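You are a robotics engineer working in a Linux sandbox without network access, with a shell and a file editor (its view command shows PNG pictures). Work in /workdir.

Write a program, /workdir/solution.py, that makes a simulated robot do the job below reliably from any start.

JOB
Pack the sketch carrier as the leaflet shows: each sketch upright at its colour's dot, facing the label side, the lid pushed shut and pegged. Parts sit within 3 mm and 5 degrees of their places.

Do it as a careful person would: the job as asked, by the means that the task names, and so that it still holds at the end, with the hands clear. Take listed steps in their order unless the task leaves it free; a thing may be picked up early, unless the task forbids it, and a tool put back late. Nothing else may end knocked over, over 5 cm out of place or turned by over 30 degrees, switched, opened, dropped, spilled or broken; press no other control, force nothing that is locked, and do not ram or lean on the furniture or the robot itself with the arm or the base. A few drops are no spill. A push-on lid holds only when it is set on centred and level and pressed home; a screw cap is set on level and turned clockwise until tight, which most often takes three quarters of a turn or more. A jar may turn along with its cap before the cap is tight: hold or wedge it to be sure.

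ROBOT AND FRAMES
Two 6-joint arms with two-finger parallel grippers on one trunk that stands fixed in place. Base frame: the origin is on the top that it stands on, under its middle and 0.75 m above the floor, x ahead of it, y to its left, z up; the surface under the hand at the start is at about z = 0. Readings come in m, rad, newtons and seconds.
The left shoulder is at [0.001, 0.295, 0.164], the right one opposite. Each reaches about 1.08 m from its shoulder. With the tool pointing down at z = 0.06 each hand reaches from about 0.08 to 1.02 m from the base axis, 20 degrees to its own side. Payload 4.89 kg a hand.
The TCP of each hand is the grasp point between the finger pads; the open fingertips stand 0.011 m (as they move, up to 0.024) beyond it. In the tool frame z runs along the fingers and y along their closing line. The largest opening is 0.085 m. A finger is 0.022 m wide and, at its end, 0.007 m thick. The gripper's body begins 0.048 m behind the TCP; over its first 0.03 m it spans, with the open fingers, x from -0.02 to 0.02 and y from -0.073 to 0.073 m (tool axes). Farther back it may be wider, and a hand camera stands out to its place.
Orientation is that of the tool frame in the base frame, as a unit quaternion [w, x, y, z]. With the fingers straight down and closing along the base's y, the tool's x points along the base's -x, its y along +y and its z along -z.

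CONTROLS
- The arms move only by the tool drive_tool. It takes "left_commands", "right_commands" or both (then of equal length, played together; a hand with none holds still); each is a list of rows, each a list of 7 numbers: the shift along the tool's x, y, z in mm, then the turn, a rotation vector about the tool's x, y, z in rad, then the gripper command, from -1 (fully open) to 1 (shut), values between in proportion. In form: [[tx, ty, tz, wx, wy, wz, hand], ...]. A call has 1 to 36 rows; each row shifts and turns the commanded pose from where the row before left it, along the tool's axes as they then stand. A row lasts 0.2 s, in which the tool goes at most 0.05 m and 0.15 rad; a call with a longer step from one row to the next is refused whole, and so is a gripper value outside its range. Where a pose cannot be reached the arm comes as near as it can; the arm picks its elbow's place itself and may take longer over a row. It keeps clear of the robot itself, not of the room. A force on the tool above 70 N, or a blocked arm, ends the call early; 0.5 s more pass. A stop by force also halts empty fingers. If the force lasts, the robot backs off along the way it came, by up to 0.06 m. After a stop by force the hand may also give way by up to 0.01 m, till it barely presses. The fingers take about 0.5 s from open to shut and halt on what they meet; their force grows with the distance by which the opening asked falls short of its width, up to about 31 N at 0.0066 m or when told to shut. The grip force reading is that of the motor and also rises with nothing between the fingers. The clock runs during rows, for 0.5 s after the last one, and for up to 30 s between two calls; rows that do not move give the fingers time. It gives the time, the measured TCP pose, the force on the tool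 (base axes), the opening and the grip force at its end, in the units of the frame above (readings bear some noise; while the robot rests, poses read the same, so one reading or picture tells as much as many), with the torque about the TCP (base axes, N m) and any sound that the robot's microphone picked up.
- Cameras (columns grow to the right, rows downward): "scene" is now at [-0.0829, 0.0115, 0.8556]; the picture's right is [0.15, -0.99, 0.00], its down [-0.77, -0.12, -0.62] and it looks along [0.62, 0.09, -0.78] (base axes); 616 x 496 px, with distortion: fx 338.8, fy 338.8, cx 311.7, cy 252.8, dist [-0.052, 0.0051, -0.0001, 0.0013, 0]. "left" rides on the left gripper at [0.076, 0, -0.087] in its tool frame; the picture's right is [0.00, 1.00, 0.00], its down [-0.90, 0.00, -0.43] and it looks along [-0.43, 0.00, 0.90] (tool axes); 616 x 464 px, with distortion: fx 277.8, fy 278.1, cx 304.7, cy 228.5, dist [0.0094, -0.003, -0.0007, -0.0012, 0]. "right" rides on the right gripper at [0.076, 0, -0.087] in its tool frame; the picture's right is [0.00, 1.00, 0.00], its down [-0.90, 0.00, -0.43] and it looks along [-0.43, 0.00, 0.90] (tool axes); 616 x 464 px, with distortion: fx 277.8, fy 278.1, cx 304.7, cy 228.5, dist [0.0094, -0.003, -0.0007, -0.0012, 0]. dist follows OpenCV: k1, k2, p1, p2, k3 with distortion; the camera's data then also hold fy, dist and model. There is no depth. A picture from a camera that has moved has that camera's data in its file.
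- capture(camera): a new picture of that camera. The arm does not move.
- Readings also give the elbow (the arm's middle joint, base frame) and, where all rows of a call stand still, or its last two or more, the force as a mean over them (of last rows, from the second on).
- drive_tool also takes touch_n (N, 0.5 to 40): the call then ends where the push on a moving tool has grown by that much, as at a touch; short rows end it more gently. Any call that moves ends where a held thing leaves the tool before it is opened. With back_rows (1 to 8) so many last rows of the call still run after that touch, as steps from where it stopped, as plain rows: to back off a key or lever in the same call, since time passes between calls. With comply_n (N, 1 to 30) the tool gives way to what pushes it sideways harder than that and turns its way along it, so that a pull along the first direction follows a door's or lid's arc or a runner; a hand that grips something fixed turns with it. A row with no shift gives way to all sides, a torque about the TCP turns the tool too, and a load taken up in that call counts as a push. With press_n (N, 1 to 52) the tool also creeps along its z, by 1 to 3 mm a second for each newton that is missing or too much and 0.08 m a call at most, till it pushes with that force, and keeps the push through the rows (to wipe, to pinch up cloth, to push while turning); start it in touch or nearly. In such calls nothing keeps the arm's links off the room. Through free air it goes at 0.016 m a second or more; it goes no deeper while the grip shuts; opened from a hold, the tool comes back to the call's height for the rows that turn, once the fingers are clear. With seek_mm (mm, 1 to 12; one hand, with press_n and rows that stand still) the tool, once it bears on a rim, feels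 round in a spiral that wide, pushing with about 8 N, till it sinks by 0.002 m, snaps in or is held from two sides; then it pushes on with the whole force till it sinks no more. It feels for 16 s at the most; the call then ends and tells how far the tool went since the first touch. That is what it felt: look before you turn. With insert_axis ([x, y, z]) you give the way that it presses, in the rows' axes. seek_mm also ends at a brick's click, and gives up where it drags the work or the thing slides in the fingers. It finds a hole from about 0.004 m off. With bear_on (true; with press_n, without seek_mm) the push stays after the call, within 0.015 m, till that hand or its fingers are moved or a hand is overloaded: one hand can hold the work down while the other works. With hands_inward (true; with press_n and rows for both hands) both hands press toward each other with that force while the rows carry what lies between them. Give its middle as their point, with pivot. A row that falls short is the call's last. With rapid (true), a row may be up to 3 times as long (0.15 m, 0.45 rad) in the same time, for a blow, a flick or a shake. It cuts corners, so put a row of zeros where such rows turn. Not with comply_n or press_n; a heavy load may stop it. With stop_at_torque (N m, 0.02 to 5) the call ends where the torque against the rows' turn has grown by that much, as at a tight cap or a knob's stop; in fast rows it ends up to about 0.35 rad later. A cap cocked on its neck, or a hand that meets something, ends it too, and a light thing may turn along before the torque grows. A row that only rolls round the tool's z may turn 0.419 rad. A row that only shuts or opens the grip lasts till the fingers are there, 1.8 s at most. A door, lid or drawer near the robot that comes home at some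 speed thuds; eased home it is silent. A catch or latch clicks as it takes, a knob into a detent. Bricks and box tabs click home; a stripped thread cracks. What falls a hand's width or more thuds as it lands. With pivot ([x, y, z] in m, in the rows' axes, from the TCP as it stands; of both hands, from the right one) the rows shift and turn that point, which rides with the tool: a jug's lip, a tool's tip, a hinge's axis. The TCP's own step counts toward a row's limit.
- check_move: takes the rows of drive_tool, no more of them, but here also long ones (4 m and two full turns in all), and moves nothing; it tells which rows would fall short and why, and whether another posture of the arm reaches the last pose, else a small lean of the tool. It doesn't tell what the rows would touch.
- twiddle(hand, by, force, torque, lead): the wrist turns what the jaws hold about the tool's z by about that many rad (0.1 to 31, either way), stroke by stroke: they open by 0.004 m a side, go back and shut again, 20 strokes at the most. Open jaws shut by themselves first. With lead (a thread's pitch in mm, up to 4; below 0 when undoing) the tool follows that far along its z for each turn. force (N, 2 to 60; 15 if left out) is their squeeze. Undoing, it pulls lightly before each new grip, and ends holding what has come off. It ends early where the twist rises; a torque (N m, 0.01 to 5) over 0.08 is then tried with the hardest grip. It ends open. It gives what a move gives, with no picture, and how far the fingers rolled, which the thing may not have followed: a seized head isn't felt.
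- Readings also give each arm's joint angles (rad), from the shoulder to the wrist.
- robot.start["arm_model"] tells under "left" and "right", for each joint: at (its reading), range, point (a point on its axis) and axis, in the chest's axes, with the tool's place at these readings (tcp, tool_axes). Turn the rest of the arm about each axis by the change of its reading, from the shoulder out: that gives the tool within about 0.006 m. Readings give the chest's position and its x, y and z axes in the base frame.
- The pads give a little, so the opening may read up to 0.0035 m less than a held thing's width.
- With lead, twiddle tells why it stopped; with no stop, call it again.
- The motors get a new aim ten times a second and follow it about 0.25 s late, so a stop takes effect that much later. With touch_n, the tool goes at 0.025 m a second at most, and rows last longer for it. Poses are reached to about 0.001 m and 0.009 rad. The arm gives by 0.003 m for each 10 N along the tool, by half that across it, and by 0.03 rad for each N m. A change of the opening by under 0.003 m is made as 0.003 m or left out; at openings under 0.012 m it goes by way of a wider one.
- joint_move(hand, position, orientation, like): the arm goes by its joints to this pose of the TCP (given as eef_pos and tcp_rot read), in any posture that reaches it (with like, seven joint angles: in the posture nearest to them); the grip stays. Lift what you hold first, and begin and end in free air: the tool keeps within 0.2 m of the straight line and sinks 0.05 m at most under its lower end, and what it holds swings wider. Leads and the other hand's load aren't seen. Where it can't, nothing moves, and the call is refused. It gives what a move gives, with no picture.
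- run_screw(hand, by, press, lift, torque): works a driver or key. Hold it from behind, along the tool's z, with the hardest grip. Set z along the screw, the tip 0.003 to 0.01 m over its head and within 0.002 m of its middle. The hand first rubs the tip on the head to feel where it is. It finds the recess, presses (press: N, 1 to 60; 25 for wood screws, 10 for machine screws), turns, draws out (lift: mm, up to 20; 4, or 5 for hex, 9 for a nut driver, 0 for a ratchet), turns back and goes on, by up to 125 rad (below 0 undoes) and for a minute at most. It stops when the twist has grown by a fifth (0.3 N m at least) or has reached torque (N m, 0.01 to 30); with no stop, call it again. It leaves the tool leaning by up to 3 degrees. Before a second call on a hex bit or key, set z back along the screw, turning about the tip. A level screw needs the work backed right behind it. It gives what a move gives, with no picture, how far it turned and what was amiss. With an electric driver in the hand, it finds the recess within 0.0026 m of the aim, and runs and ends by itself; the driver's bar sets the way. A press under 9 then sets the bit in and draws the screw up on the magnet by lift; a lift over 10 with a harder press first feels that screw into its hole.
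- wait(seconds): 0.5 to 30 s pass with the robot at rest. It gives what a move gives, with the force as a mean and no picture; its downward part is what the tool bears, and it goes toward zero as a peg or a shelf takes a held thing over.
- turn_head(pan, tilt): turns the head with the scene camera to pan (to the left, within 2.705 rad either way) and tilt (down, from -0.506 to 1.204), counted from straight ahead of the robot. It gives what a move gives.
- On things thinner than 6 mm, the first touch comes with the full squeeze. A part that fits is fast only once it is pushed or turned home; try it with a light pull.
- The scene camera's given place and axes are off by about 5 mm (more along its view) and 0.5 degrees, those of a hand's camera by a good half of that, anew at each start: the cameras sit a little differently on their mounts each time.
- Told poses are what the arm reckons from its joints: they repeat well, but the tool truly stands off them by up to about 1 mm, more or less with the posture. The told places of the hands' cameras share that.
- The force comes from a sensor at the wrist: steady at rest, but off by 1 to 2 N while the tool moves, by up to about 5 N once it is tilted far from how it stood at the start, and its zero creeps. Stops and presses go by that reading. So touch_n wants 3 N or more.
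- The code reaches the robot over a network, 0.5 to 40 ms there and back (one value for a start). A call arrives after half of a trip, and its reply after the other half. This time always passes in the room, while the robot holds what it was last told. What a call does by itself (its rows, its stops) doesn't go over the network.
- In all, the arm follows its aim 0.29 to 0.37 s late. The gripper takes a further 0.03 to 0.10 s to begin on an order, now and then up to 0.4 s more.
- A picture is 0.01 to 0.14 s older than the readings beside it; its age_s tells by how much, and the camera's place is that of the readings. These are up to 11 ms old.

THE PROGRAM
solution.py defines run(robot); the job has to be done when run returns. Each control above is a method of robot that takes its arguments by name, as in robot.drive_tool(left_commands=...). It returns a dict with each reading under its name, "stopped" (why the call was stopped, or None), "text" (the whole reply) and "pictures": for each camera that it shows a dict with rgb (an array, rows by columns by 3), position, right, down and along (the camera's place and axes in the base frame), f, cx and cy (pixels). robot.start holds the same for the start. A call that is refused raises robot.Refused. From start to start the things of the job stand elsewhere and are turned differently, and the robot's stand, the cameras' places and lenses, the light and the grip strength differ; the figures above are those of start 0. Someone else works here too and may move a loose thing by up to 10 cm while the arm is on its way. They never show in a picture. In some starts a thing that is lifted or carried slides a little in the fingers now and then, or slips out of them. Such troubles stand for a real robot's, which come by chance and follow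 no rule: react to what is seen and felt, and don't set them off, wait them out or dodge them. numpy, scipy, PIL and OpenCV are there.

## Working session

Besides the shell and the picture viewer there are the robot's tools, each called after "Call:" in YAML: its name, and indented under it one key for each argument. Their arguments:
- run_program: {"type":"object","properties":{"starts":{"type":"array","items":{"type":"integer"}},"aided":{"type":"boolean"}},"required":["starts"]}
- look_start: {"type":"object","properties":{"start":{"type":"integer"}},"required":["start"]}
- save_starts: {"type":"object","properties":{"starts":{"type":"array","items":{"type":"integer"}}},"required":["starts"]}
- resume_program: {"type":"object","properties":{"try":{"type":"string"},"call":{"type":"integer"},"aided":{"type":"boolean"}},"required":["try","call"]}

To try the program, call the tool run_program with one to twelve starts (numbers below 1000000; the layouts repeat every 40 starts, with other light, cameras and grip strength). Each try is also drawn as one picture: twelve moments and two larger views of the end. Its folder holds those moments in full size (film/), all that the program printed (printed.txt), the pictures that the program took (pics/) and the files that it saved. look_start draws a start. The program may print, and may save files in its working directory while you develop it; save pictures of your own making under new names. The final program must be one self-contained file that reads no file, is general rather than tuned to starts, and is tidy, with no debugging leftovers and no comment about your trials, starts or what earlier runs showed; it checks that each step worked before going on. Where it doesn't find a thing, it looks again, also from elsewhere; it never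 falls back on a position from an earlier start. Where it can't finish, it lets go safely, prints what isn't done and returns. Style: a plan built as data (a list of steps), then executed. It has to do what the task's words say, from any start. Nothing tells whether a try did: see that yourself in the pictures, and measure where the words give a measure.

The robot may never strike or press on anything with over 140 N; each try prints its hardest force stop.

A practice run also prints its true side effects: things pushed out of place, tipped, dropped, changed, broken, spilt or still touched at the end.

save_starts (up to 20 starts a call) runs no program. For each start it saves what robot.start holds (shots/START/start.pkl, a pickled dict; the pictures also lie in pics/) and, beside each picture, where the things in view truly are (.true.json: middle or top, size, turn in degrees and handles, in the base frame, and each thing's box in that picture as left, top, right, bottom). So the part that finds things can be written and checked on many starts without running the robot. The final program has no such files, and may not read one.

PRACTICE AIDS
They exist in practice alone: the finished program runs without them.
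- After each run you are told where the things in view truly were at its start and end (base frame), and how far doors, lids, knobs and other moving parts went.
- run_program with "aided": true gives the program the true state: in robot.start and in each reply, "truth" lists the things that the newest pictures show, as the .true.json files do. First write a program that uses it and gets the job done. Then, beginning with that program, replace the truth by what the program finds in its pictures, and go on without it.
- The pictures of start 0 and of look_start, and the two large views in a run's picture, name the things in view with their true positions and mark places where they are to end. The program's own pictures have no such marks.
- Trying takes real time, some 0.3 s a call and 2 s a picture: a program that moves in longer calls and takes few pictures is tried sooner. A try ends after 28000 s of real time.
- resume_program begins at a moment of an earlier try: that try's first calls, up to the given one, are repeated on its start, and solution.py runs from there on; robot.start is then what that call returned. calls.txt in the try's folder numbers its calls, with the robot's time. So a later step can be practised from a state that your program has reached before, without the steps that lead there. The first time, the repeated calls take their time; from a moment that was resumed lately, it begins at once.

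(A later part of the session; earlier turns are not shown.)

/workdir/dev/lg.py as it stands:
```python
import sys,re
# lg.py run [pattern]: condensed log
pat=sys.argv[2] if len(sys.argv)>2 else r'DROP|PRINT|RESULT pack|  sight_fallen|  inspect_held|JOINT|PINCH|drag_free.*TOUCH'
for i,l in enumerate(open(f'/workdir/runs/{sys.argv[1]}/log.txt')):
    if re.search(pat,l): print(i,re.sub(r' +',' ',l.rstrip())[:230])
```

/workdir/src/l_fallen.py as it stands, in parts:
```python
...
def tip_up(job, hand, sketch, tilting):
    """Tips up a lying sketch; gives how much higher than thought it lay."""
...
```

Call:
run_program:
  starts: [92,93,94,95,96,97,99,100,101,102,103,104]

```text
start 92: the program ran to its end; ended at 389 s after 296 calls; force stops 0; side effects: none; picture: runs/046_start92/film.png
truly, at the start (base frame, m): pink sea sketch middle [0.561, -0.22, 0.056], turned 90.0 degrees; yellow sea sketch middle [0.451, 0.355, 0.056], turned 90.0 degrees; blue sea sketch middle [0.451, -0.22, 0.056], turned 90.0 degrees; green sea sketch middle [0.561, 0.355, 0.056], turned 90.0 degrees; orange sea sketch middle [0.671, -0.22, 0.056], turned 90.0 degrees; purple sea sketch middle [0.671, 0.355, 0.056], turned 90.0 degrees; sliding lid middle [0.604, 0.195, 0.023], turned 176.0 degrees; locking peg middle [0.687, -0.084, 0.027], turned 171.0 degrees; sketch carrier middle [0.515, 0.006, 0.065], turned 90.0 degrees; sketch carrier work board middle [0.55, 0.05, 0.015], turned 90.0 degrees; sketch carrier leaflet middle [0.226, 0.073, 0.133], turned 82.0 degrees
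truly, at the end (base frame, m): pink sea sketch middle [0.568, -0.007, 0.062], turned 91.0 degrees; yellow sea sketch middle [0.548, -0.007, 0.062], turned 91.0 degrees; blue sea sketch middle [0.528, -0.008, 0.062], turned 91.0 degrees; green sea sketch middle [0.509, -0.008, 0.062], turned 91.0 degrees; orange sea sketch middle [0.488, -0.008, 0.062], turned 91.0 degrees; purple sea sketch middle [0.468, -0.009, 0.062], turned 91.0 degrees; sliding lid middle [0.518, 0.002, 0.122], turned 91.0 degrees; locking peg middle [0.518, 0.064, 0.113], turned 126.0 degrees; sketch carrier leaflet middle [0.226, 0.073, 0.133], turned 82.0 degrees
The carrier is packed, shut and pegged.

start 93: the program ran to its end; ended at 383 s after 296 calls; force stops 0; side effects: none; picture: runs/046_start93/film.png
truly, at the start (base frame, m): pink sea sketch middle [0.611, -0.17, 0.056], turned 90.0 degrees; yellow sea sketch middle [0.501, 0.405, 0.056], turned 90.0 degrees; blue sea sketch middle [0.501, -0.17, 0.056], turned 90.0 degrees; green sea sketch middle [0.611, 0.405, 0.056], turned 90.0 degrees; orange sea sketch middle [0.721, -0.17, 0.056], turned 90.0 degrees; purple sea sketch middle [0.721, 0.405, 0.056], turned 90.0 degrees; sliding lid middle [0.692, 0.25, 0.023], turned 176.0 degrees; locking peg middle [0.694, -0.076, 0.027], turned -45.0 degrees; sketch carrier middle [0.565, 0.056, 0.065], turned 90.0 degrees; sketch carrier work board middle [0.6, 0.1, 0.015], turned 90.0 degrees; sketch carrier leaflet middle [0.307, -0.025, 0.133], turned 90.0 degrees
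truly, at the end (base frame, m): pink sea sketch middle [0.625, 0.042, 0.062], turned 91.0 degrees; yellow sea sketch middle [0.605, 0.042, 0.062], turned 91.0 degrees; blue sea sketch middle [0.585, 0.041, 0.062], turned 91.0 degrees; green sea sketch middle [0.566, 0.041, 0.062], turned 91.0 degrees; orange sea sketch middle [0.545, 0.04, 0.062], turned 91.0 degrees; purple sea sketch middle [0.526, 0.04, 0.062], turned 91.0 degrees; sliding lid middle [0.575, 0.051, 0.122], turned 91.0 degrees; locking peg middle [0.573, 0.114, 0.113], turned -90.0 degrees; sketch carrier leaflet middle [0.307, -0.025, 0.133], turned 90.0 degrees
The carrier is packed, shut and pegged.

start 94: the program ran to its end; ended at 385 s after 296 calls; force stops 0; side effects: none; picture: runs/046_start94/film.png
truly, at the start (base frame, m): pink sea sketch middle [0.561, -0.22, 0.056], turned 90.0 degrees; yellow sea sketch middle [0.451, 0.355, 0.056], turned 90.0 degrees; blue sea sketch middle [0.451, -0.22, 0.056], turned 90.0 degrees; green sea sketch middle [0.561, 0.355, 0.056], turned 90.0 degrees; orange sea sketch middle [0.671, -0.22, 0.056], turned 90.0 degrees; purple sea sketch middle [0.671, 0.355, 0.056], turned 90.0 degrees; sliding lid middle [0.588, 0.194, 0.023], turned -4.0 degrees; locking peg middle [0.709, -0.101, 0.027], turned -22.0 degrees; sketch carrier middle [0.515, 0.006, 0.065], turned 90.0 degrees; sketch carrier work board middle [0.55, 0.05, 0.015], turned 90.0 degrees; sketch carrier leaflet middle [0.224, 0.086, 0.133], turned 96.0 degrees
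truly, at the end (base frame, m): pink sea sketch middle [0.573, -0.007, 0.062], turned 92.0 degrees; yellow sea sketch middle [0.553, -0.007, 0.062], turned 92.0 degrees; blue sea sketch middle [0.533, -0.007, 0.062], turned 92.0 degrees; green sea sketch middle [0.513, -0.009, 0.062], turned 92.0 degrees; orange sea sketch middle [0.493, -0.009, 0.062], turned 92.0 degrees; purple sea sketch middle [0.473, -0.009, 0.062], turned 92.0 degrees; sliding lid middle [0.523, 0.001, 0.122], turned 92.0 degrees; locking peg middle [0.521, 0.065, 0.113], turned -67.0 degrees; sketch carrier leaflet middle [0.241, 0.087, 0.133], turned 92.0 degrees
The carrier is packed, shut and pegged.

start 95: the program ran to its end; ended at 381 s after 296 calls; force stops 0; side effects: none; picture: runs/046_start95/film.png
truly, at the start (base frame, m): pink sea sketch middle [0.561, -0.22, 0.056], turned 90.0 degrees; yellow sea sketch middle [0.451, 0.355, 0.056], turned 90.0 degrees; blue sea sketch middle [0.451, -0.22, 0.056], turned 90.0 degrees; green sea sketch middle [0.561, 0.355, 0.056], turned 90.0 degrees; orange sea sketch middle [0.671, -0.22, 0.056], turned 90.0 degrees; purple sea sketch middle [0.671, 0.355, 0.056], turned 90.0 degrees; sliding lid middle [0.638, 0.186, 0.023], turned 90.0 degrees; locking peg middle [0.726, -0.107, 0.016], turned 166.0 degrees; sketch carrier middle [0.515, 0.006, 0.065], turned 90.0 degrees; sketch carrier work board middle [0.55, 0.05, 0.015], turned 90.0 degrees; sketch carrier leaflet middle [0.224, 0.03, 0.133], turned 81.0 degrees
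truly, at the end (base frame, m): pink sea sketch middle [0.571, -0.008, 0.062], turned 91.0 degrees; yellow sea sketch middle [0.551, -0.008, 0.062], turned 91.0 degrees; blue sea sketch middle [0.531, -0.009, 0.062], turned 91.0 degrees; green sea sketch middle [0.511, -0.009, 0.062], turned 91.0 degrees; orange sea sketch middle [0.491, -0.01, 0.062], turned 91.0 degrees; purple sea sketch middle [0.471, -0.009, 0.062], turned 91.0 degrees; sliding lid middle [0.521, 0.001, 0.122], turned 91.0 degrees; locking peg middle [0.519, 0.063, 0.113], turned 77.0 degrees; sketch carrier leaflet middle [0.224, 0.03, 0.133], turned 81.0 degrees
The carrier is packed, shut and pegged.

start 96: the program ran to its end; ended at 375 s after 296 calls; force stops 0; side effects: none; picture: runs/046_start96/film.png
truly, at the start (base frame, m): pink sea sketch middle [0.511, -0.27, 0.056], turned 90.0 degrees; yellow sea sketch middle [0.401, 0.305, 0.056], turned 90.0 degrees; blue sea sketch middle [0.401, -0.27, 0.056], turned 90.0 degrees; green sea sketch middle [0.511, 0.305, 0.056], turned 90.0 degrees; orange sea sketch middle [0.621, -0.27, 0.056], turned 90.0 degrees; purple sea sketch middle [0.621, 0.305, 0.056], turned 90.0 degrees; sliding lid middle [0.557, 0.131, 0.023], turned 100.0 degrees; locking peg middle [0.619, -0.182, 0.027], turned -179.0 degrees; sketch carrier middle [0.465, -0.044, 0.065], turned 90.0 degrees; sketch carrier work board middle [0.5, 0.0, 0.015], turned 90.0 degrees; sketch carrier leaflet middle [0.19, 0.09, 0.133], turned 92.0 degrees
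truly, at the end (base frame, m): pink sea sketch middle [0.518, -0.058, 0.062], turned 91.0 degrees; yellow sea sketch middle [0.497, -0.058, 0.062], turned 91.0 degrees; blue sea sketch middle [0.477, -0.059, 0.062], turned 91.0 degrees; green sea sketch middle [0.458, -0.059, 0.062], turned 91.0 degrees; orange sea sketch middle [0.437, -0.059, 0.062], turned 91.0 degrees; purple sea sketch middle [0.417, -0.06, 0.062], turned 91.0 degrees; sliding lid middle [0.468, -0.049, 0.122], turned 91.0 degrees; locking peg middle [0.467, 0.014, 0.113], turned -179.0 degrees; sketch carrier leaflet middle [0.204, 0.091, 0.133], turned 89.0 degrees
The carrier is packed, shut and pegged.

start 97: the program ran to its end; ended at 388 s after 296 calls; force stops 0; side effects: none; picture: runs/046_start97/film.png
truly, at the start (base frame, m): pink sea sketch middle [0.561, -0.22, 0.056], turned 90.0 degrees; yellow sea sketch middle [0.451, 0.355, 0.056], turned 90.0 degrees; blue sea sketch middle [0.451, -0.22, 0.056], turned 90.0 degrees; green sea sketch middle [0.561, 0.355, 0.056], turned 90.0 degrees; orange sea sketch middle [0.671, -0.22, 0.056], turned 90.0 degrees; purple sea sketch middle [0.671, 0.355, 0.056], turned 90.0 degrees; sliding lid middle [0.638, 0.186, 0.023], turned 90.0 degrees; locking peg middle [0.71, -0.091, 0.027], turned -37.0 degrees; sketch carrier middle [0.515, 0.006, 0.065], turned 90.0 degrees; sketch carrier work board middle [0.55, 0.05, 0.015], turned 90.0 degrees; sketch carrier leaflet middle [0.243, 0.146, 0.133], turned 95.0 degrees
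truly, at the end (base frame, m): pink sea sketch middle [0.567, -0.008, 0.062], turned 91.0 degrees; yellow sea sketch middle [0.548, -0.008, 0.062], turned 91.0 degrees; blue sea sketch middle [0.527, -0.008, 0.062], turned 91.0 degrees; green sea sketch middle [0.508, -0.009, 0.062], turned 91.0 degrees; orange sea sketch middle [0.488, -0.009, 0.062], turned 91.0 degrees; purple sea sketch middle [0.467, -0.009, 0.062], turned 91.0 degrees; sliding lid middle [0.517, 0.001, 0.122], turned 91.0 degrees; locking peg middle [0.516, 0.064, 0.113], turned -81.0 degrees; sketch carrier leaflet middle [0.247, 0.146, 0.133], turned 95.0 degrees
The carrier is packed, shut and pegged.

start 99: the program ran to its end; ended at 376 s after 296 calls; force stops 0; side effects: none; picture: runs/046_start99/film.png
truly, at the start (base frame, m): pink sea sketch middle [0.561, -0.22, 0.056], turned 90.0 degrees; yellow sea sketch middle [0.451, 0.355, 0.056], turned 90.0 degrees; blue sea sketch middle [0.451, -0.22, 0.056], turned 90.0 degrees; green sea sketch middle [0.561, 0.355, 0.056], turned 90.0 degrees; orange sea sketch middle [0.671, -0.22, 0.056], turned 90.0 degrees; purple sea sketch middle [0.671, 0.355, 0.056], turned 90.0 degrees; sliding lid middle [0.638, 0.186, 0.023], turned 90.0 degrees; locking peg middle [0.64, -0.023, 0.027], turned -2.0 degrees; sketch carrier middle [0.515, 0.006, 0.065], turned 90.0 degrees; sketch carrier work board middle [0.55, 0.05, 0.015], turned 90.0 degrees; sketch carrier leaflet middle [0.247, -0.001, 0.133], turned 85.0 degrees
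truly, at the end (base frame, m): pink sea sketch middle [0.573, -0.007, 0.062], turned 92.0 degrees; yellow sea sketch middle [0.553, -0.008, 0.062], turned 92.0 degrees; blue sea sketch middle [0.533, -0.009, 0.062], turned 92.0 degrees; green sea sketch middle [0.513, -0.009, 0.062], turned 92.0 degrees; orange sea sketch middle [0.493, -0.01, 0.062], turned 92.0 degrees; purple sea sketch middle [0.473, -0.01, 0.062], turned 92.0 degrees; sliding lid middle [0.523, 0.001, 0.122], turned 92.0 degrees; locking peg middle [0.521, 0.064, 0.113], turned 87.0 degrees
The carrier is packed, shut and pegged.

start 100: the program ran to its end; ended at 398 s after 296 calls; force stops 0; side effects: none; picture: runs/046_start100/film.png
truly, at the start (base frame, m): pink sea sketch middle [0.611, -0.32, 0.056], turned 90.0 degrees; yellow sea sketch middle [0.501, 0.255, 0.056], turned 90.0 degrees; blue sea sketch middle [0.501, -0.32, 0.056], turned 90.0 degrees; green sea sketch middle [0.611, 0.255, 0.056], turned 90.0 degrees; orange sea sketch middle [0.721, -0.32, 0.056], turned 90.0 degrees; purple sea sketch middle [0.721, 0.255, 0.056], turned 90.0 degrees; sliding lid middle [0.688, 0.086, 0.023], turned 90.0 degrees; locking peg middle [0.778, -0.164, 0.016], turned 15.0 degrees; sketch carrier middle [0.565, -0.094, 0.065], turned 90.0 degrees; sketch carrier work board middle [0.6, -0.05, 0.015], turned 90.0 degrees; sketch carrier leaflet middle [0.287, -0.142, 0.133], turned 89.0 degrees
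truly, at the end (base frame, m): pink sea sketch middle [0.619, -0.109, 0.062], turned 91.0 degrees; yellow sea sketch middle [0.598, -0.109, 0.062], turned 91.0 degrees; blue sea sketch middle [0.578, -0.109, 0.062], turned 91.0 degrees; green sea sketch middle [0.558, -0.11, 0.062], turned 91.0 degrees; orange sea sketch middle [0.538, -0.109, 0.062], turned 91.0 degrees; purple sea sketch middle [0.518, -0.109, 0.062], turned 91.0 degrees; sliding lid middle [0.569, -0.1, 0.122], turned 91.0 degrees; locking peg middle [0.567, -0.037, 0.113], turned -75.0 degrees; sketch carrier leaflet middle [0.287, -0.142, 0.133], turned 89.0 degrees
The carrier is packed, shut and pegged.

start 101: the program ran to its end; ended at 390 s after 296 calls; force stops 0; side effects: none; picture: runs/046_start101/film.png
truly, at the start (base frame, m): pink sea sketch middle [0.511, -0.27, 0.056], turned 90.0 degrees; yellow sea sketch middle [0.401, 0.305, 0.056], turned 90.0 degrees; blue sea sketch middle [0.401, -0.27, 0.056], turned 90.0 degrees; green sea sketch middle [0.511, 0.305, 0.056], turned 90.0 degrees; orange sea sketch middle [0.621, -0.27, 0.056], turned 90.0 degrees; purple sea sketch middle [0.621, 0.305, 0.056], turned 90.0 degrees; sliding lid middle [0.588, 0.136, 0.023], turned 90.0 degrees; locking peg middle [0.541, -0.182, 0.027], turned -162.0 degrees; sketch carrier middle [0.465, -0.044, 0.065], turned 90.0 degrees; sketch carrier work board middle [0.5, 0.0, 0.015], turned 90.0 degrees; blue t-shirt middle [0.458, -0.791, 0.01], its own corners (two of the hem, then the upper outer ends) [[0.658, -0.942, 0.002], [0.635, -0.63, 0.002], [0.346, -0.579, 0.004], [0.361, -0.964, 0.001]], the middle of its top edge [0.35, -0.792, 0.002], 56%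 lying open
truly, at the end (base frame, m): pink sea sketch middle [0.521, -0.055, 0.062], turned 91.0 degrees; yellow sea sketch middle [0.501, -0.054, 0.062], turned 91.0 degrees; blue sea sketch middle [0.481, -0.055, 0.062], turned 91.0 degrees; green sea sketch middle [0.461, -0.055, 0.062], turned 91.0 degrees; orange sea sketch middle [0.441, -0.057, 0.062], turned 91.0 degrees; purple sea sketch middle [0.421, -0.056, 0.062], turned 91.0 degrees; sliding lid middle [0.471, -0.046, 0.122], turned 91.0 degrees; locking peg middle [0.47, 0.017, 0.113], turned -163.0 degrees; sketch carrier leaflet middle [0.205, 0.1, 0.133], turned 89.0 degrees
The carrier is packed, shut and pegged.

start 102: the program ran to its end; ended at 409 s after 308 calls; force stops 0; side effects: none; picture: runs/046_start102/film.png
truly, at the start (base frame, m): pink sea sketch middle [0.561, -0.22, 0.056], turned 90.0 degrees; yellow sea sketch middle [0.451, 0.355, 0.056], turned 90.0 degrees; blue sea sketch middle [0.451, -0.22, 0.056], turned 90.0 degrees; green sea sketch middle [0.561, 0.355, 0.056], turned 90.0 degrees; orange sea sketch middle [0.671, -0.22, 0.056], turned 90.0 degrees; purple sea sketch middle [0.671, 0.355, 0.056], turned 90.0 degrees; sliding lid middle [0.657, 0.19, 0.023], turned 163.0 degrees; locking peg middle [0.725, -0.14, 0.016], turned -107.0 degrees; sketch carrier middle [0.515, 0.006, 0.065], turned 90.0 degrees; sketch carrier leaflet middle [0.227, 0.099, 0.133], turned 89.0 degrees; sketch carrier work board middle [0.55, 0.05, 0.015], turned 90.0 degrees
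truly, at the end (base frame, m): pink sea sketch middle [0.571, -0.008, 0.062], turned 91.0 degrees; yellow sea sketch middle [0.551, -0.009, 0.062], turned 91.0 degrees; blue sea sketch middle [0.531, -0.009, 0.062], turned 91.0 degrees; green sea sketch middle [0.511, -0.008, 0.062], turned 91.0 degrees; orange sea sketch middle [0.491, -0.009, 0.062], turned 91.0 degrees; purple sea sketch middle [0.472, -0.009, 0.062], turned 91.0 degrees; sliding lid middle [0.522, 0.0, 0.122], turned 91.0 degrees; locking peg middle [0.521, 0.063, 0.113], turned 165.0 degrees; sketch carrier leaflet middle [0.231, 0.099, 0.133], turned 89.0 degrees
The carrier is packed, shut and pegged.

start 103: the program ran to its end; ended at 428 s after 331 calls; force stops 0; side effects: none; picture: runs/046_start103/film.png
truly, at the start (base frame, m): pink sea sketch middle [0.611, -0.32, 0.056], turned 90.0 degrees; yellow sea sketch middle [0.501, 0.255, 0.056], turned 90.0 degrees; blue sea sketch middle [0.501, -0.32, 0.056], turned 90.0 degrees; green sea sketch middle [0.611, 0.255, 0.056], turned 90.0 degrees; orange sea sketch middle [0.721, -0.32, 0.056], turned 90.0 degrees; purple sea sketch middle [0.721, 0.255, 0.056], turned 90.0 degrees; sliding lid middle [0.688, 0.086, 0.023], turned 90.0 degrees; locking peg middle [0.731, -0.138, 0.027], turned 146.0 degrees; sketch carrier middle [0.565, -0.094, 0.065], turned 90.0 degrees; sketch carrier work board middle [0.6, -0.05, 0.015], turned 90.0 degrees; sketch carrier leaflet middle [0.274, -0.048, 0.133], turned 85.0 degrees
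truly, at the end (base frame, m): pink sea sketch middle [0.619, -0.11, 0.062], turned 90.0 degrees; yellow sea sketch middle [0.599, -0.111, 0.062], turned 90.0 degrees; blue sea sketch middle [0.579, -0.11, 0.062], turned 90.0 degrees; green sea sketch middle [0.559, -0.11, 0.062], turned 90.0 degrees; orange sea sketch middle [0.539, -0.11, 0.062], turned 90.0 degrees; purple sea sketch middle [0.519, -0.111, 0.062], turned 90.0 degrees; sliding lid middle [0.569, -0.101, 0.122], turned 90.0 degrees; locking peg middle [0.57, -0.038, 0.113], turned 11.0 degrees; sketch carrier leaflet middle [0.274, -0.048, 0.133], turned 85.0 degrees
pack the orange sketch: it slipped out of the right hand
The carrier is packed, shut and pegged.

start 104: the program ran to its end; ended at 1717 s after 1225 calls; force stops 0; side effects: none; picture: runs/046_start104/film.png
truly, at the start (base frame, m): pink sea sketch middle [0.611, -0.17, 0.056], turned 90.0 degrees; yellow sea sketch middle [0.501, 0.405, 0.056], turned 90.0 degrees; blue sea sketch middle [0.501, -0.17, 0.056], turned 90.0 degrees; green sea sketch middle [0.611, 0.405, 0.056], turned 90.0 degrees; orange sea sketch middle [0.721, -0.17, 0.056], turned 90.0 degrees; purple sea sketch middle [0.721, 0.405, 0.056], turned 90.0 degrees; sliding lid middle [0.731, 0.242, 0.023], turned 175.0 degrees; locking peg middle [0.661, -0.071, 0.027], turned -27.0 degrees; sketch carrier middle [0.565, 0.056, 0.065], turned 90.0 degrees; sketch carrier work board middle [0.6, 0.1, 0.015], turned 90.0 degrees; sketch carrier leaflet middle [0.274, 0.0, 0.133], turned 82.0 degrees
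truly, at the end (base frame, m): pink sea sketch middle [0.624, 0.049, 0.062], turned 92.0 degrees; yellow sea sketch middle [0.604, 0.049, 0.062], turned 92.0 degrees; blue sea sketch middle [0.584, 0.048, 0.062], turned 92.0 degrees; green sea sketch middle [0.564, 0.047, 0.062], turned 92.0 degrees; orange sea sketch middle [0.545, 0.047, 0.062], turned 92.0 degrees; purple sea sketch middle [0.587, 0.252, 0.012], turned -77.0 degrees; sliding lid middle [0.731, 0.242, 0.023], turned 175.0 degrees
pack the purple sketch: it slipped out of the left hand
pack the purple sketch: it slipped out of the right hand
pack the purple sketch: it slipped out of the left hand
pack the purple sketch: it doesn't tip up
pack the purple sketch: it doesn't tip up
pack the purple sketch: it slipped out of the left hand
pack the purple sketch: it doesn't tip up
pack the purple sketch: there is no room for the fingers round it
pack the purple sketch: there is no room for the fingers round it
Not done: pack the purple sketch; slide the lid shut; peg the lid; take the hands away
```

```bash
cd /workdir; python3 dev/lg.py 046_start104 'PRINT|  sight_fallen|  inspect_held|JOINT|PINCH|drag_free.*TOUCH|left the tool|tip_up.*TOUCH|sight_in_carrier [0-9]'
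```

```text
228  272.2 l insert_sketch/watch_carrier [524.4 36.7 240. ] e[30.9 57.1 -0.5] r[ 0.3 0. -0.2] F[ 0.1 -0.1 0.4] gap0.0 stopped in row 10 (left hand): the held thing left the tool; the commanded pose is now the thud
229 PRINT pack the purple sketch: it slipped out of the left hand
256  sight_in_carrier 0.06 [537.4 59. 58.8] n[ 82.9 -12.6 54.4] top[-54.9 0.2 83.6]
274  sight_fallen [558.3 220.1 12.8] y-167.5 t89.6,0.1
279  363.9 r pinch_fallen/tip_up_and_pinch/tip_up [563.9 205. 10.3] e[-0.2 0.5 14.5] r[-0. 0.1 0.1] F[ 0.3 -0.6 1.5] gap85.1 TOUCH
282  PINCH left merit 3.4 open 23.8 back [49.4 -0.8 87. ]
293  inspect_held [49. -0. 59.1] top[-6.8 -0. 99.8] guess [53.8 -0. 54. ] [ 0. -0. 100.]
303  424.0 r inspect_held [604.6 186.4 247.7] e[-0.1 2.3 3.6] r[ 0.2 101.4 -108.6] F[-0.7 0.3 1.7] gap0.0 stopped in row 6 (right hand): the held thing left the tool; the commanded pose is now the thud, thud
304 PRINT pack the purple sketch: it slipped out of the right hand
331  sight_in_carrier 0.06 [540.5 60.1 59.1] n[ 73.9 -20. 64.3] top[-65.9 -1.2 75.2]
348  sight_fallen [562.7 219.9 13. ] y64.9 t88.8,1.2
387  562.6 r pinch_fallen/tip_up_and_pinch/tip_up [569.8 234.7 10.1] e[ 0.8 -0.2 15.1] r[ 0.3 -0.5 -0. ] F[-0.1 0.4 2. ] gap85.1 TOUCH
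390  PINCH left merit -3.8 open 23.0 back [-24. 74. 62.9]
397  591.9 l lift [563.4 290.1 290. ] e[ -0.3 0.4 -126.3] r[-0.3 0.2 0.2] F[ 0.4 -1.8 1.3] gap0.0 stopped in row 5 (left hand): the held thing left the tool; the commanded pose is now the
398 PRINT pack the purple sketch: it slipped out of the left hand
426  sight_in_carrier 0.06 [537.7 59.3 58.8] n[ 80.1 -16.2 57.6] top[-58.3 0.5 81.2]
443  sight_fallen [556. 224.6 13.9] y158.4 t86.8,1.3
464  685.6 r pinch_fallen/tip_up_and_pinch/tip_up [550. 209.6 11.5] e[-0.1 -0.3 16. ] r[-0. 0.2 0.2] F[-0.2 -0.8 1.6] gap85.1 TOUCH
467 PRINT pack the purple sketch: it doesn't tip up
512  sight_fallen [559.8 223.8 12.6] y75.8 t89.2,0.8
516  794.0 l pinch_fallen/drag_free [563.5 238.4 27.9] e[-0.4 0.2 10. ] r[-0.2 -0. -0. ] F[ 0.9 -0.7 0.6] gap0.0 TOUCH
545  sight_fallen [582.3 248. 16.6] y-138.0 t86.9,-2.0
550  880.2 r pinch_fallen/tip_up_and_pinch/tip_up [586.9 262.8 14.8] e[ 1.3 -0.2 12. ] r[-0.2 0.2 -0. ] F[-0.2 0.9 1.9] gap85.1 TOUCH
553 PRINT pack the purple sketch: it doesn't tip up
589  sight_fallen [575.8 247. 15.9] y-16.8 t82.8,-2.4
623  977.8 l pinch_fallen/drag_free [590.1 242.7 29.5] e[0.1 0.1 8.3] r[ 0. -0.2 -0. ] F[ 1.3 -0.8 0.9] gap0.0 TOUCH
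624  979.8 l pinch_fallen/drag_free [576.1 247.1 30.8] e[ 3.8 -0.8 7.1] r[-0.1 -0.6 -0. ] F[ 0.5 -0.3 1.7] gap0.0 TOUCH
635  sight_in_carrier 0.06 [535.6 58.8 58.8] n[ 81.6 -14.9 55.8] top[-56.4 0.4 82.6]
652  sight_fallen [566.4 249.6 12.9] y62.9 t89.1,0.8
672 1086.5 l pinch_fallen/drag_free [573.3 263. 28.2] e[0. 0.3 9.6] r[ 0. 0. -0.1] F[1.9 0. 0.5] gap0.0 TOUCH
684  sight_in_carrier 0.06 [536.5 58.8 58.7] n[ 84.2 -11.6 52.6] top[-53. 0.1 84.8]
698  sight_fallen [553.7 255.5 12.8] y7.3 t89.9,0.0
713 1198.4 r pinch_fallen/tip_up_and_pinch/tip_up [558.9 270.7 10.3] e[ 1.3 0.1 14.8] r[-0. -0.1 -0.4] F[-0.9 0.3 1.6] gap85.1 TOUCH
716  PINCH left merit -3.7 open 21.7 back [-27.8 80.7 52. ]
723 1228.0 l lift [561.8 326.2 290. ] e[ -0.6 0.6 -123.2] r[0.2 0.1 0.5] F[ 0.1 -1.6 1.8] gap0.0 stopped in row 5 (left hand): the held thing left the tool; the commanded pose is now the
724 PRINT pack the purple sketch: it slipped out of the left hand
752  sight_in_carrier 0.06 [537.5 58.7 58.8] n[ 84.4 -11.4 52.3] top[-52.7 0.1 85. ]
763  sight_fallen [544.1 260.1 13.7] y171.1 t87.3,1.0
770 1299.5 l pinch_fallen/tip_up_and_pinch/tip_up [534.3 273.4 10.7] e[ 0.2 0.1 15.1] r[ 0.1 -0. -0.1] F[ 1.5 -0.7 0.8] gap85.1 TOUCH
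773 PRINT pack the purple sketch: it doesn't tip up
809  sight_fallen [548.9 260.6 14. ] y169.8 t87.5,1.0
811 1371.5 l pinch_fallen/drag_free [534.1 263.3 28.8] e[-0.3 -0.5 9.1] r[-0.1 0.1 -0. ] F[0.4 0.1 0.9] gap0.0 TOUCH
823  sight_in_carrier 0.06 [539.1 59.9 59. ] n[ 75.8 -18.8 62.4] top[-63.6 -0.1 77.2]
834  sight_fallen [559.7 259.4 13.9] y169.5 t87.8,0.9
854 1438.8 l pinch_fallen/drag_free [545. 262.1 28.8] e[-0.4 -0.7 9.1] r[ 0.1 0.1 -0.1] F[ 1.1 -0.3 0.5] gap0.0 TOUCH
866  sight_in_carrier 0.02 [542.9 58.3 57.8] n[89.2 5.4 44.9] top[-44.9 -1.5 89.4]
877  sight_fallen [583.8 254.7 13.9] y175.0 t87.3,0.8
899 1513.4 l pinch_fallen/drag_free [568.8 256.1 28.7] e[-0.5 0.2 9.2] r[-0.2 -0.1 -0. ] F[1.6 0.2 0.6] gap0.0 TOUCH
902 PRINT pack the purple sketch: there is no room for the fingers round it
938  sight_fallen [552.7 258.4 13.8] y162.0 t87.6,1.2
940 1580.1 l pinch_fallen/drag_free [538.4 263. 28.7] e[ 0.2 -0.5 9. ] r[-0.2 -0. 0.2] F[1. 0.2 0.3] gap0.0 TOUCH
963  sight_fallen [563.6 255.3 14.2] y177.0 t86.6,0.9
983 1646.8 l pinch_fallen/drag_free [548.6 256.1 28.8] e[ 0. -0.2 8.7] r[ 0. -0.2 -0.2] F[0.8 0.1 0.5] gap0.0 TOUCH
995  sight_in_carrier 0.05 [538.4 59.3 58.7] n[ 78.9 -17. 59. ] top[-59.9 -0.1 80.1]
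1006  sight_fallen [575.2 254.6 13.9] y171.2 t87.4,1.0
1010 1710.8 l pinch_fallen/drag_free [560.3 256.9 28.7] e[0.5 0.2 9.1] r[ 0. -0.2 0.2] F[ 0.9 -0.1 0.7] gap0.0 TOUCH
1013 PRINT pack the purple sketch: there is no room for the fingers round it
1015 PRINT Not done: pack the purple sketch; slide the lid shut; peg the lid; take the hands away
```

View /workdir/runs/046_start104/film.png

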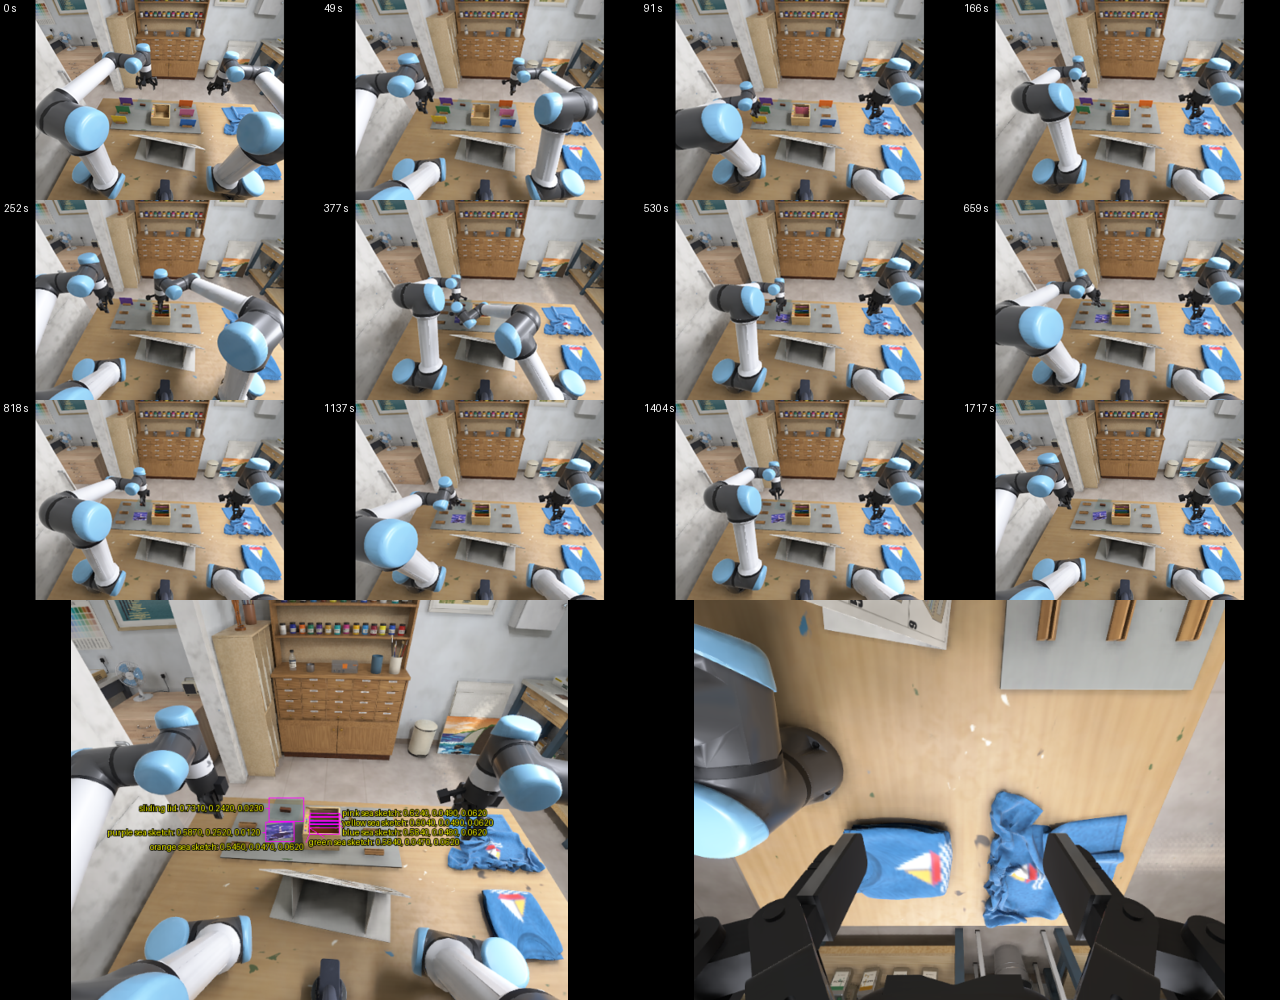

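```bash
cd /workdir; sed -n '274,304p;384,398p;461,467p;547,553p;711,724p;767,773p' runs/046_start104/log.txt | sed -E 's/ +/ /g' | cut -c1-200
```

```text
 find_fallen 0.82 [558.2 220. 12.6] y-150.0 t89.6,0.2 n[ -0.6 -0.4 100. ] top[-100. 1.4 -0.6]
 sight_fallen [558.3 220.1 12.8] y-167.5 t89.6,0.1
 349.0 l pinch_fallen/tip_up_and_pinch [544. 205.3 70.4] e[-0.1 -0.5 0.2] r[0.2 0.1 0.2] F[ 0.5 -1.8 -1.5] gap85.1 
 354.0 l pinch_fallen/tip_up_and_pinch/park [360. 340. 380.] e[ 0.1 -0.5 0.3] r[-0.2 -0.1 0.3] F[ 1. -0.6 0. ] gap85.1 
 359.5 r pinch_fallen/tip_up_and_pinch [544. 205.3 70.4] e[-0.1 0.5 0.9] r[ 0.1 0.2 -0.1] F[-0.1 -0.9 1. ] gap85.1 
 361.6 r pinch_fallen/tip_up_and_pinch/tip_up [563.9 205. 35.3] e[-0.4 0.2 0.7] r[0.1 0. 0.1] F[ 0. -0.1 0.8] gap85.1 
 363.9 r pinch_fallen/tip_up_and_pinch/tip_up [563.9 205. 10.3] e[-0.2 0.5 14.5] r[-0. 0.1 0.1] F[ 0.3 -0.6 1.5] gap85.1 TOUCH 
 365.3 r pinch_fallen/tip_up_and_pinch/tip_up [557.9 205.1 19.7] e[0.4 0.1 4.7] r[0.1 0. 0.1] F[-0.3 -2. 9.9] gap85.6 
 368.9 r pinch_fallen/tip_up_and_pinch/tip_up [543.4 205.3 39. ] e[1.3 0.2 4. ] r[ 0.5 0.2 -0. ] F[ 2.5 -1.8 8. ] gap85.6 
 PINCH left merit 3.4 open 23.8 back [49.4 -0.8 87. ]
 376.6 l tip_up_and_pinch/close_on/close_on [598.2 273.2 84.4] e[ 1.3 -0.4 -0.3] r[-0. 0.2 0.2] F[-0.7 1.4 1.6] gap23.5 
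 377.4 l close_on/close_on/reach_for [598.2 273.2 84.4] e[-0.1 0.1 -0. ] r[ 0.1 -0.1 0.1] F[-0.4 1.3 1.8] gap23.5 
 379.2 l close_on/close_on/reach_for [585.8 273.4 62.7] e[-0.1 -0.9 0.5] r[ 0.1 -0.1 0.1] F[-0.4 1.7 1.6] gap23.5 
 380.8 l tip_up_and_pinch/close_on/close_on [585.8 273.4 62.7] e[ 0.7 -0.5 1.6] r[0. 0.6 0.2] F[0.2 1.9 7. ] gap9.9 
 382.0 r pinch_fallen/tip_up_and_pinch [528.2 205.5 77.7] e[-0.7 -0.1 -2.3] r[ 0.3 -0.1 -0. ] F[ 0.2 -1.3 0.3] gap85.1 
 386.8 r pinch_fallen/tip_up_and_pinch/park [ 360. -340. 380.] e[-3. 0.5 -1.8] r[ 0. -0.3 -0. ] F[0.6 0. 0.6] gap85.1 
 389.4 l lift [585.8 273.4 290. ] e[-0.1 -0.6 0. ] r[-0. 0. 0.2] F[-0.7 1.1 0.7] gap2.9 
 392.3 l inspect_held [604.6 310.3 200.2] e[ 0.1 -0.1 0.1] r[-0.1 -0.3 0.1] F[ 0.2 -0.9 2.2] gap2.9 
 397.0 r inspect_held [509.5 196.5 382. ] e[-0.2 -0.5 -0.3] r[ 0.2 -0.1 -0.2] F[-0.3 -2. 1.1] gap15.2 
 PIC 57 right inspect_held TRUTH 
 inspect_held [49. -0. 59.1] top[-6.8 -0. 99.8] guess [53.8 -0. 54. ] [ 0. -0. 100.]
 401.7 r hand_over/park [ 360. -340. 380.] e[-0.9 -0.2 -0.5] r[ 0.2 -0.4 -0.3] F[0.4 0.1 0.6] gap15.2 
 408.0 l hand_over [604.6 241.3 276.4] e[ 0.5 -0.3 -0.6] r[-0.2 -0.2 0.1] F[ 0.8 -0.9 2.5] gap2.9 
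 412.3 r hand_over [604.6 156.9 288.6] e[ 0.3 -0.1 -0.8] r[-0. -0.2 0.1] F[-0.9 0.6 2.4] gap29.9 
 413.1 r hand_over/take/reach_for [604.6 173.4 269.7] e[ 0.5 -0.1 -1.3] r[-0.2 -0.2 0. ] F[-1.2 -0.1 2.2] gap29.9 
 414.7 r hand_over/take/reach_for [604.6 189.8 250.9] e[-0.3 -0.1 0.4] r[-0. -0.2 0.1] F[-0.6 0.1 2. ] gap29.9 
 416.3 r hand_over/take [604.6 189.8 250.9] e[ 0. -0.2 0.4] r[-0.2 0.3 0. ] F[1.1 0.1 2.4] gap2.9 
 417.9 l hand_over/release [604.8 241.1 276.1] e[ 0.1 -0.3 -0.4] r[-0. 0.1 -0. ] F[ 0.7 -0.7 2.1] gap29.9 
 419.7 l hand_over/release [604.8 276.5 311.5] e[ 0. -0.6 -0.9] r[-0. 0.1 -0. ] F[ 0.6 -1.2 2.1] gap29.9 
 422.3 l hand_over/park [360. 340. 380.] e[ 0.6 0.6 -0.3] r[-0.1 -0.2 -0. ] F[ 0.6 -0.8 -0.7] gap29.9 
 424.0 r inspect_held [604.6 186.4 247.7] e[-0.1 2.3 3.6] r[ 0.2 101.4 -108.6] F[-0.7 0.3 1.7] gap0.0 stopped in row 6 (right hand): the held thing left the tool; the commanded pose is now the thud, t
 541.5 l pinch_fallen/tip_up_and_pinch [550.3 236.5 70.4] e[0.1 0.4 0.4] r[ 0.2 -0. 0.1] F[ 0.8 -1.2 -1.1] gap85.1 
 550.3 l pinch_fallen/tip_up_and_pinch/park [360. 340. 380.] e[ 0.1 -0.5 -0.4] r[-0. 0.2 0.1] F[ 1. -0.5 -0.2] gap85.1 
 558.3 r pinch_fallen/tip_up_and_pinch [550.3 236.5 70.4] e[ 1.3 -0.5 -0.1] r[ 0.1 -0. -0.3] F[ 0.1 -0.9 0.8] gap85.1 
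 560.4 r pinch_fallen/tip_up_and_pinch/tip_up [569.8 234.7 35.1] e[ 0.5 -0.4 -0.1] r[ 0.1 -0.1 0.1] F[ 0.2 -0.2 0.8] gap85.1 
 562.6 r pinch_fallen/tip_up_and_pinch/tip_up [569.8 234.7 10.1] e[ 0.8 -0.2 15.1] r[ 0.3 -0.5 -0. ] F[-0.1 0.4 2. ] gap85.1 TOUCH 
 564.2 r pinch_fallen/tip_up_and_pinch/tip_up [563.8 235.1 20.2] e[0.9 0.1 5. ] r[-0.1 -0.4 -0.2] F[ 2.2 -3. 8.9] gap85.6 
 567.8 r pinch_fallen/tip_up_and_pinch/tip_up [549.7 236.6 39.7] e[-0.5 0.4 2.5] r[-0.1 0.6 -0.1] F[ 1.4 -0.1 5.6] gap85.6 
 PINCH left merit -3.8 open 23.0 back [-24. 74. 62.9]
 577.9 l tip_up_and_pinch/close_on/close_on [557.4 308.6 67. ] e[-1.6 -0.4 -0.8] r[0. 0.3 0.1] F[ 0.2 -1.6 1.9] gap23.1 
 578.7 l close_on/close_on/reach_for [557.4 308.6 67. ] e[-0.3 -0.1 -0.3] r[0.2 0.2 0.2] F[ 0.1 -2. 2. ] gap23.1 
 580.5 l close_on/close_on/reach_for [563.4 290.1 51.3] e[ 0.1 1.6 -0.3] r[-0.2 0.3 0. ] F[0.2 1.9 2.9] gap23.1 
 582.1 l tip_up_and_pinch/close_on/close_on [563.4 290.1 51.3] e[ 0.3 0.6 -0.7] r[-0.5 0.2 -0.1] F[0.7 2.3 2.3] gap8.4 
 583.3 r pinch_fallen/tip_up_and_pinch [534.3 238.7 78. ] e[-0.7 0.2 -0.9] r[-0.4 0.3 -0.1] F[ 0.4 -0.8 0.4] gap85.1 
 590.5 r pinch_fallen/tip_up_and_pinch/park [ 360. -340. 380.] e[0.9 0.4 1. ] r[-0.2 -0. 0.2] F[0.4 0.2 0.6] gap85.1 
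 591.9 l lift [563.4 290.1 290. ] e[ -0.3 0.4 -126.3] r[-0.3 0.2 0.2] F[ 0.4 -1.8 1.3] gap0.0 stopped in row 5 (left hand): the held thing left the tool; the commanded pose is now the 
 CHECK reaches/way_to/can_follow right hand would fall short: row 14, 15, 16, 17, 18, 19, 20 (row 14: the arm would meet the other arm; short by 0.034 m and 0.157 rad; no clear postur
 676.1 l pinch_fallen/tip_up_and_pinch/park [360. 340. 380.] e[ 0.6 0.2 -0.1] r[ 0.2 0. -0.3] F[ 0.7 -0.4 -0.6] gap85.1 
 681.8 r pinch_fallen/tip_up_and_pinch [568.6 210.8 72.6] e[-0.9 -0.2 0.9] r[-0.1 -0.1 0.1] F[0.2 0.8 0.3] gap85.1 
 683.9 r pinch_fallen/tip_up_and_pinch/tip_up [550. 209.6 36.5] e[ 0.1 -1. -2.4] r[-0.1 0.1 0.2] F[ 0. -0.3 1.1] gap85.1 
 685.6 r pinch_fallen/tip_up_and_pinch/tip_up [550. 209.6 11.5] e[-0.1 -0.3 16. ] r[-0. 0.2 0.2] F[-0.2 -0.8 1.6] gap85.1 TOUCH 
 687.2 r pinch_fallen/tip_up_and_pinch/tip_up [556. 209.9 22.8] e[-0.2 0.1 3.8] r[ 0.1 0.7 -0. ] F[-1.9 -2.8 9. ] gap85.6 
 690.8 r pinch_fallen/tip_up_and_pinch/tip_up [569.2 210.8 43. ] e[0.6 0.5 5.6] r[ 0.1 -0.6 -0.5] F[ 0.2 0.6 -0.6] gap85.1 
 858.7 l pinch_fallen/tip_up_and_pinch [566.4 261. 74.1] e[-0.6 0.2 0.3] r[-0.2 -0.3 0.1] F[ 1.2 -1.7 -1.6] gap85.1 
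 868.0 l pinch_fallen/tip_up_and_pinch/park [360. 340. 380.] e[ 0.1 -0.6 0. ] r[ 0.1 -0.1 -0. ] F[1. 0. 0.2] gap85.1 
 875.7 r pinch_fallen/tip_up_and_pinch [566.4 261. 74.1] e[ 1.7 -0.7 -1. ] r[-0.1 0.1 -0.1] F[-0.4 -0.2 1.2] gap85.1 
 877.8 r pinch_fallen/tip_up_and_pinch/tip_up [586.9 262.8 39.8] e[ 0.2 -0.4 -0.8] r[-0.3 0.1 0. ] F[0.2 0.5 0.7] gap85.1 
 880.2 r pinch_fallen/tip_up_and_pinch/tip_up [586.9 262.8 14.8] e[ 1.3 -0.2 12. ] r[-0.2 0.2 -0. ] F[-0.2 0.9 1.9] gap85.1 TOUCH 
 881.8 r pinch_fallen/tip_up_and_pinch/tip_up [580.9 262.5 21.5] e[-1.3 0.8 3.5] r[0.1 0.2 0. ] F[-1.6 -0.3 7.8] gap86.5 
 885.4 r pinch_fallen/tip_up_and_pinch/tip_up [565.9 261. 40.2] e[-0.9 0.3 0.6] r[0.3 0. 0.1] F[ 0.2 -0.6 2.5] gap86.0 
1186.3 l pinch_fallen/tip_up_and_pinch/park [360. 340. 380.] e[-0.6 -0.2 -0.9] r[ 0.1 -0.1 0.2] F[1.1 0.1 0. ] gap85.1 
1194.1 r pinch_fallen/tip_up_and_pinch [539.3 269.8 70.6] e[ 1.9 -0. 0. ] r[ 0.4 -0.1 -0.3] F[-0.4 -0.6 0.7] gap85.1 
1196.2 r pinch_fallen/tip_up_and_pinch/tip_up [558.9 270.7 35.3] e[ 0.9 -0.3 -0. ] r[-0. 0.1 -0.2] F[-0.2 0.5 0.4] gap85.1 
1198.4 r pinch_fallen/tip_up_and_pinch/tip_up [558.9 270.7 10.3] e[ 1.3 0.1 14.8] r[-0. -0.1 -0.4] F[-0.9 0.3 1.6] gap85.1 TOUCH 
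1200.0 r pinch_fallen/tip_up_and_pinch/tip_up [552.9 270.5 20.1] e[ 0.5 -0.2 4.5] r[ 0.2 -0.4 0.1] F[ 0.5 -2.3 8.6] gap85.6 
1203.6 r pinch_fallen/tip_up_and_pinch/tip_up [538.7 269.8 39.5] e[0.5 0.5 3.3] r[0.4 0. 0.4] F[ 1.9 -1.1 7.1] gap86.0 
 PINCH left merit -3.7 open 21.7 back [-27.8 80.7 52. ]
1213.7 l tip_up_and_pinch/close_on/close_on [554.8 346.4 69.3] e[ 0.1 0. -0.1] r[ 0.1 -0.3 -0.1] F[ 0.4 -2.2 1.7] gap21.1 
1214.5 l close_on/close_on/reach_for [554.8 346.4 69.3] e[0.1 0.1 0.1] r[ 0.1 -0.2 0.1] F[ 0.3 -2. 1.7] gap21.1 
1216.3 l close_on/close_on/reach_for [561.8 326.2 56.3] e[ 0.3 -0.2 0.1] r[ 0.1 -0.3 -0. ] F[ 0.2 -2.1 1.8] gap21.1 
1217.9 l tip_up_and_pinch/close_on/close_on [561.8 326.2 56.3] e[-0. 0.4 -0.9] r[-0.3 -0.2 -0.2] F[-0.6 0.4 1.7] gap9.9 
1219.2 r pinch_fallen/tip_up_and_pinch [523.4 269.2 78. ] e[-0.8 -0.7 -2.1] r[ 0.2 -0.1 0.2] F[-0.1 -0.1 -0.2] gap85.1 
1226.5 r pinch_fallen/tip_up_and_pinch/park [ 360. -340. 380.] e[-0.9 0.7 0.8] r[ 0. -0.2 0.2] F[0.1 0.9 0.3] gap85.1 
1228.0 l lift [561.8 326.2 290. ] e[ -0.6 0.6 -123.2] r[0.2 0.1 0.5] F[ 0.1 -1.6 1.8] gap0.0 stopped in row 5 (left hand): the held thing left the tool; the commanded pose is now the 
 CHECK reaches/way_to/can_follow right hand would fall short: row 23, 24 (row 23: the arm would meet the other arm; short by 0.018 m and 0.0 rad; another posture of the arm reaches th
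 CHECK reaches/way_to/can_follow right hand would fall short: row 24, 25 (row 24: the arm would meet the other arm; short by 0.018 m and 0.0 rad; another posture of the arm reaches th
 CHECK reaches/way_to/can_follow right hand would fall short: row 26, 27 (row 26: the arm would meet the other arm; short by 0.018 m and 0.0 rad; another posture of the arm reaches th
1297.3 l pinch_fallen/tip_up_and_pinch/tip_up [534.3 273.4 35.7] e[-0.4 0.4 -0.4] r[ 0.1 -0. -0.1] F[ 0.7 -0.9 -0.6] gap85.1 
1299.5 l pinch_fallen/tip_up_and_pinch/tip_up [534.3 273.4 10.7] e[ 0.2 0.1 15.1] r[ 0.1 -0. -0.1] F[ 1.5 -0.7 0.8] gap85.1 TOUCH 
1300.8 l pinch_fallen/tip_up_and_pinch/tip_up [540.1 274.8 21.1] e[0.1 0.3 4. ] r[-0. 0.5 -0.2] F[-2.2 -0.6 8.7] gap85.6 
1304.5 l pinch_fallen/tip_up_and_pinch/tip_up [553.1 278.3 41.2] e[0.5 0.2 0.2] r[-0. 0. 0.1] F[0.4 0.6 1.2] gap85.1 
```

```bash
cd /workdir; grep -h -c "tip_up.*TOUCH" runs/0[2-4]*/log.txt | paste -sd+ | bc; grep -c "doesn't tip up" runs/0[2-4]*/log.txt | grep -v ':0'; echo; for f in runs/0[34]*/log.txt; do awk -v f=$f '/ PINCH /{p=$0; n=NR} /left the tool/{ if (NR-n<9) print f, p, $3, $4}' $f; done | sed -E 's/ +/ /g'; echo; grep -h " PINCH " runs/0[34]*/log.txt | wc -l
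```

```text
runs/034_start2/log.txt:1
runs/035_start13/log.txt:1
runs/035_start6/log.txt:2
runs/037_start10/log.txt:1
runs/046_start104/log.txt:3

runs/035_start13/log.txt PINCH left merit 1.9 open 23.0 back [-34.5 70.2 62.3] pinch_fallen/tip_up_and_pinch [538.1
runs/035_start13/log.txt PINCH right merit 1.1 open 23.0 back [-42.1 -5.6 90.5] lift [578.
runs/038_start21/log.txt PINCH left merit 5.0 open 14.0 back [-2.5 73.5 67.8] inspect_held [560.
runs/046_start104/log.txt PINCH left merit -3.8 open 23.0 back [-24. 74. 62.9] lift [563.4
runs/046_start104/log.txt PINCH left merit -3.7 open 21.7 back [-27.8 80.7 52. ] lift [561.8

57bash: bc: command not found
```

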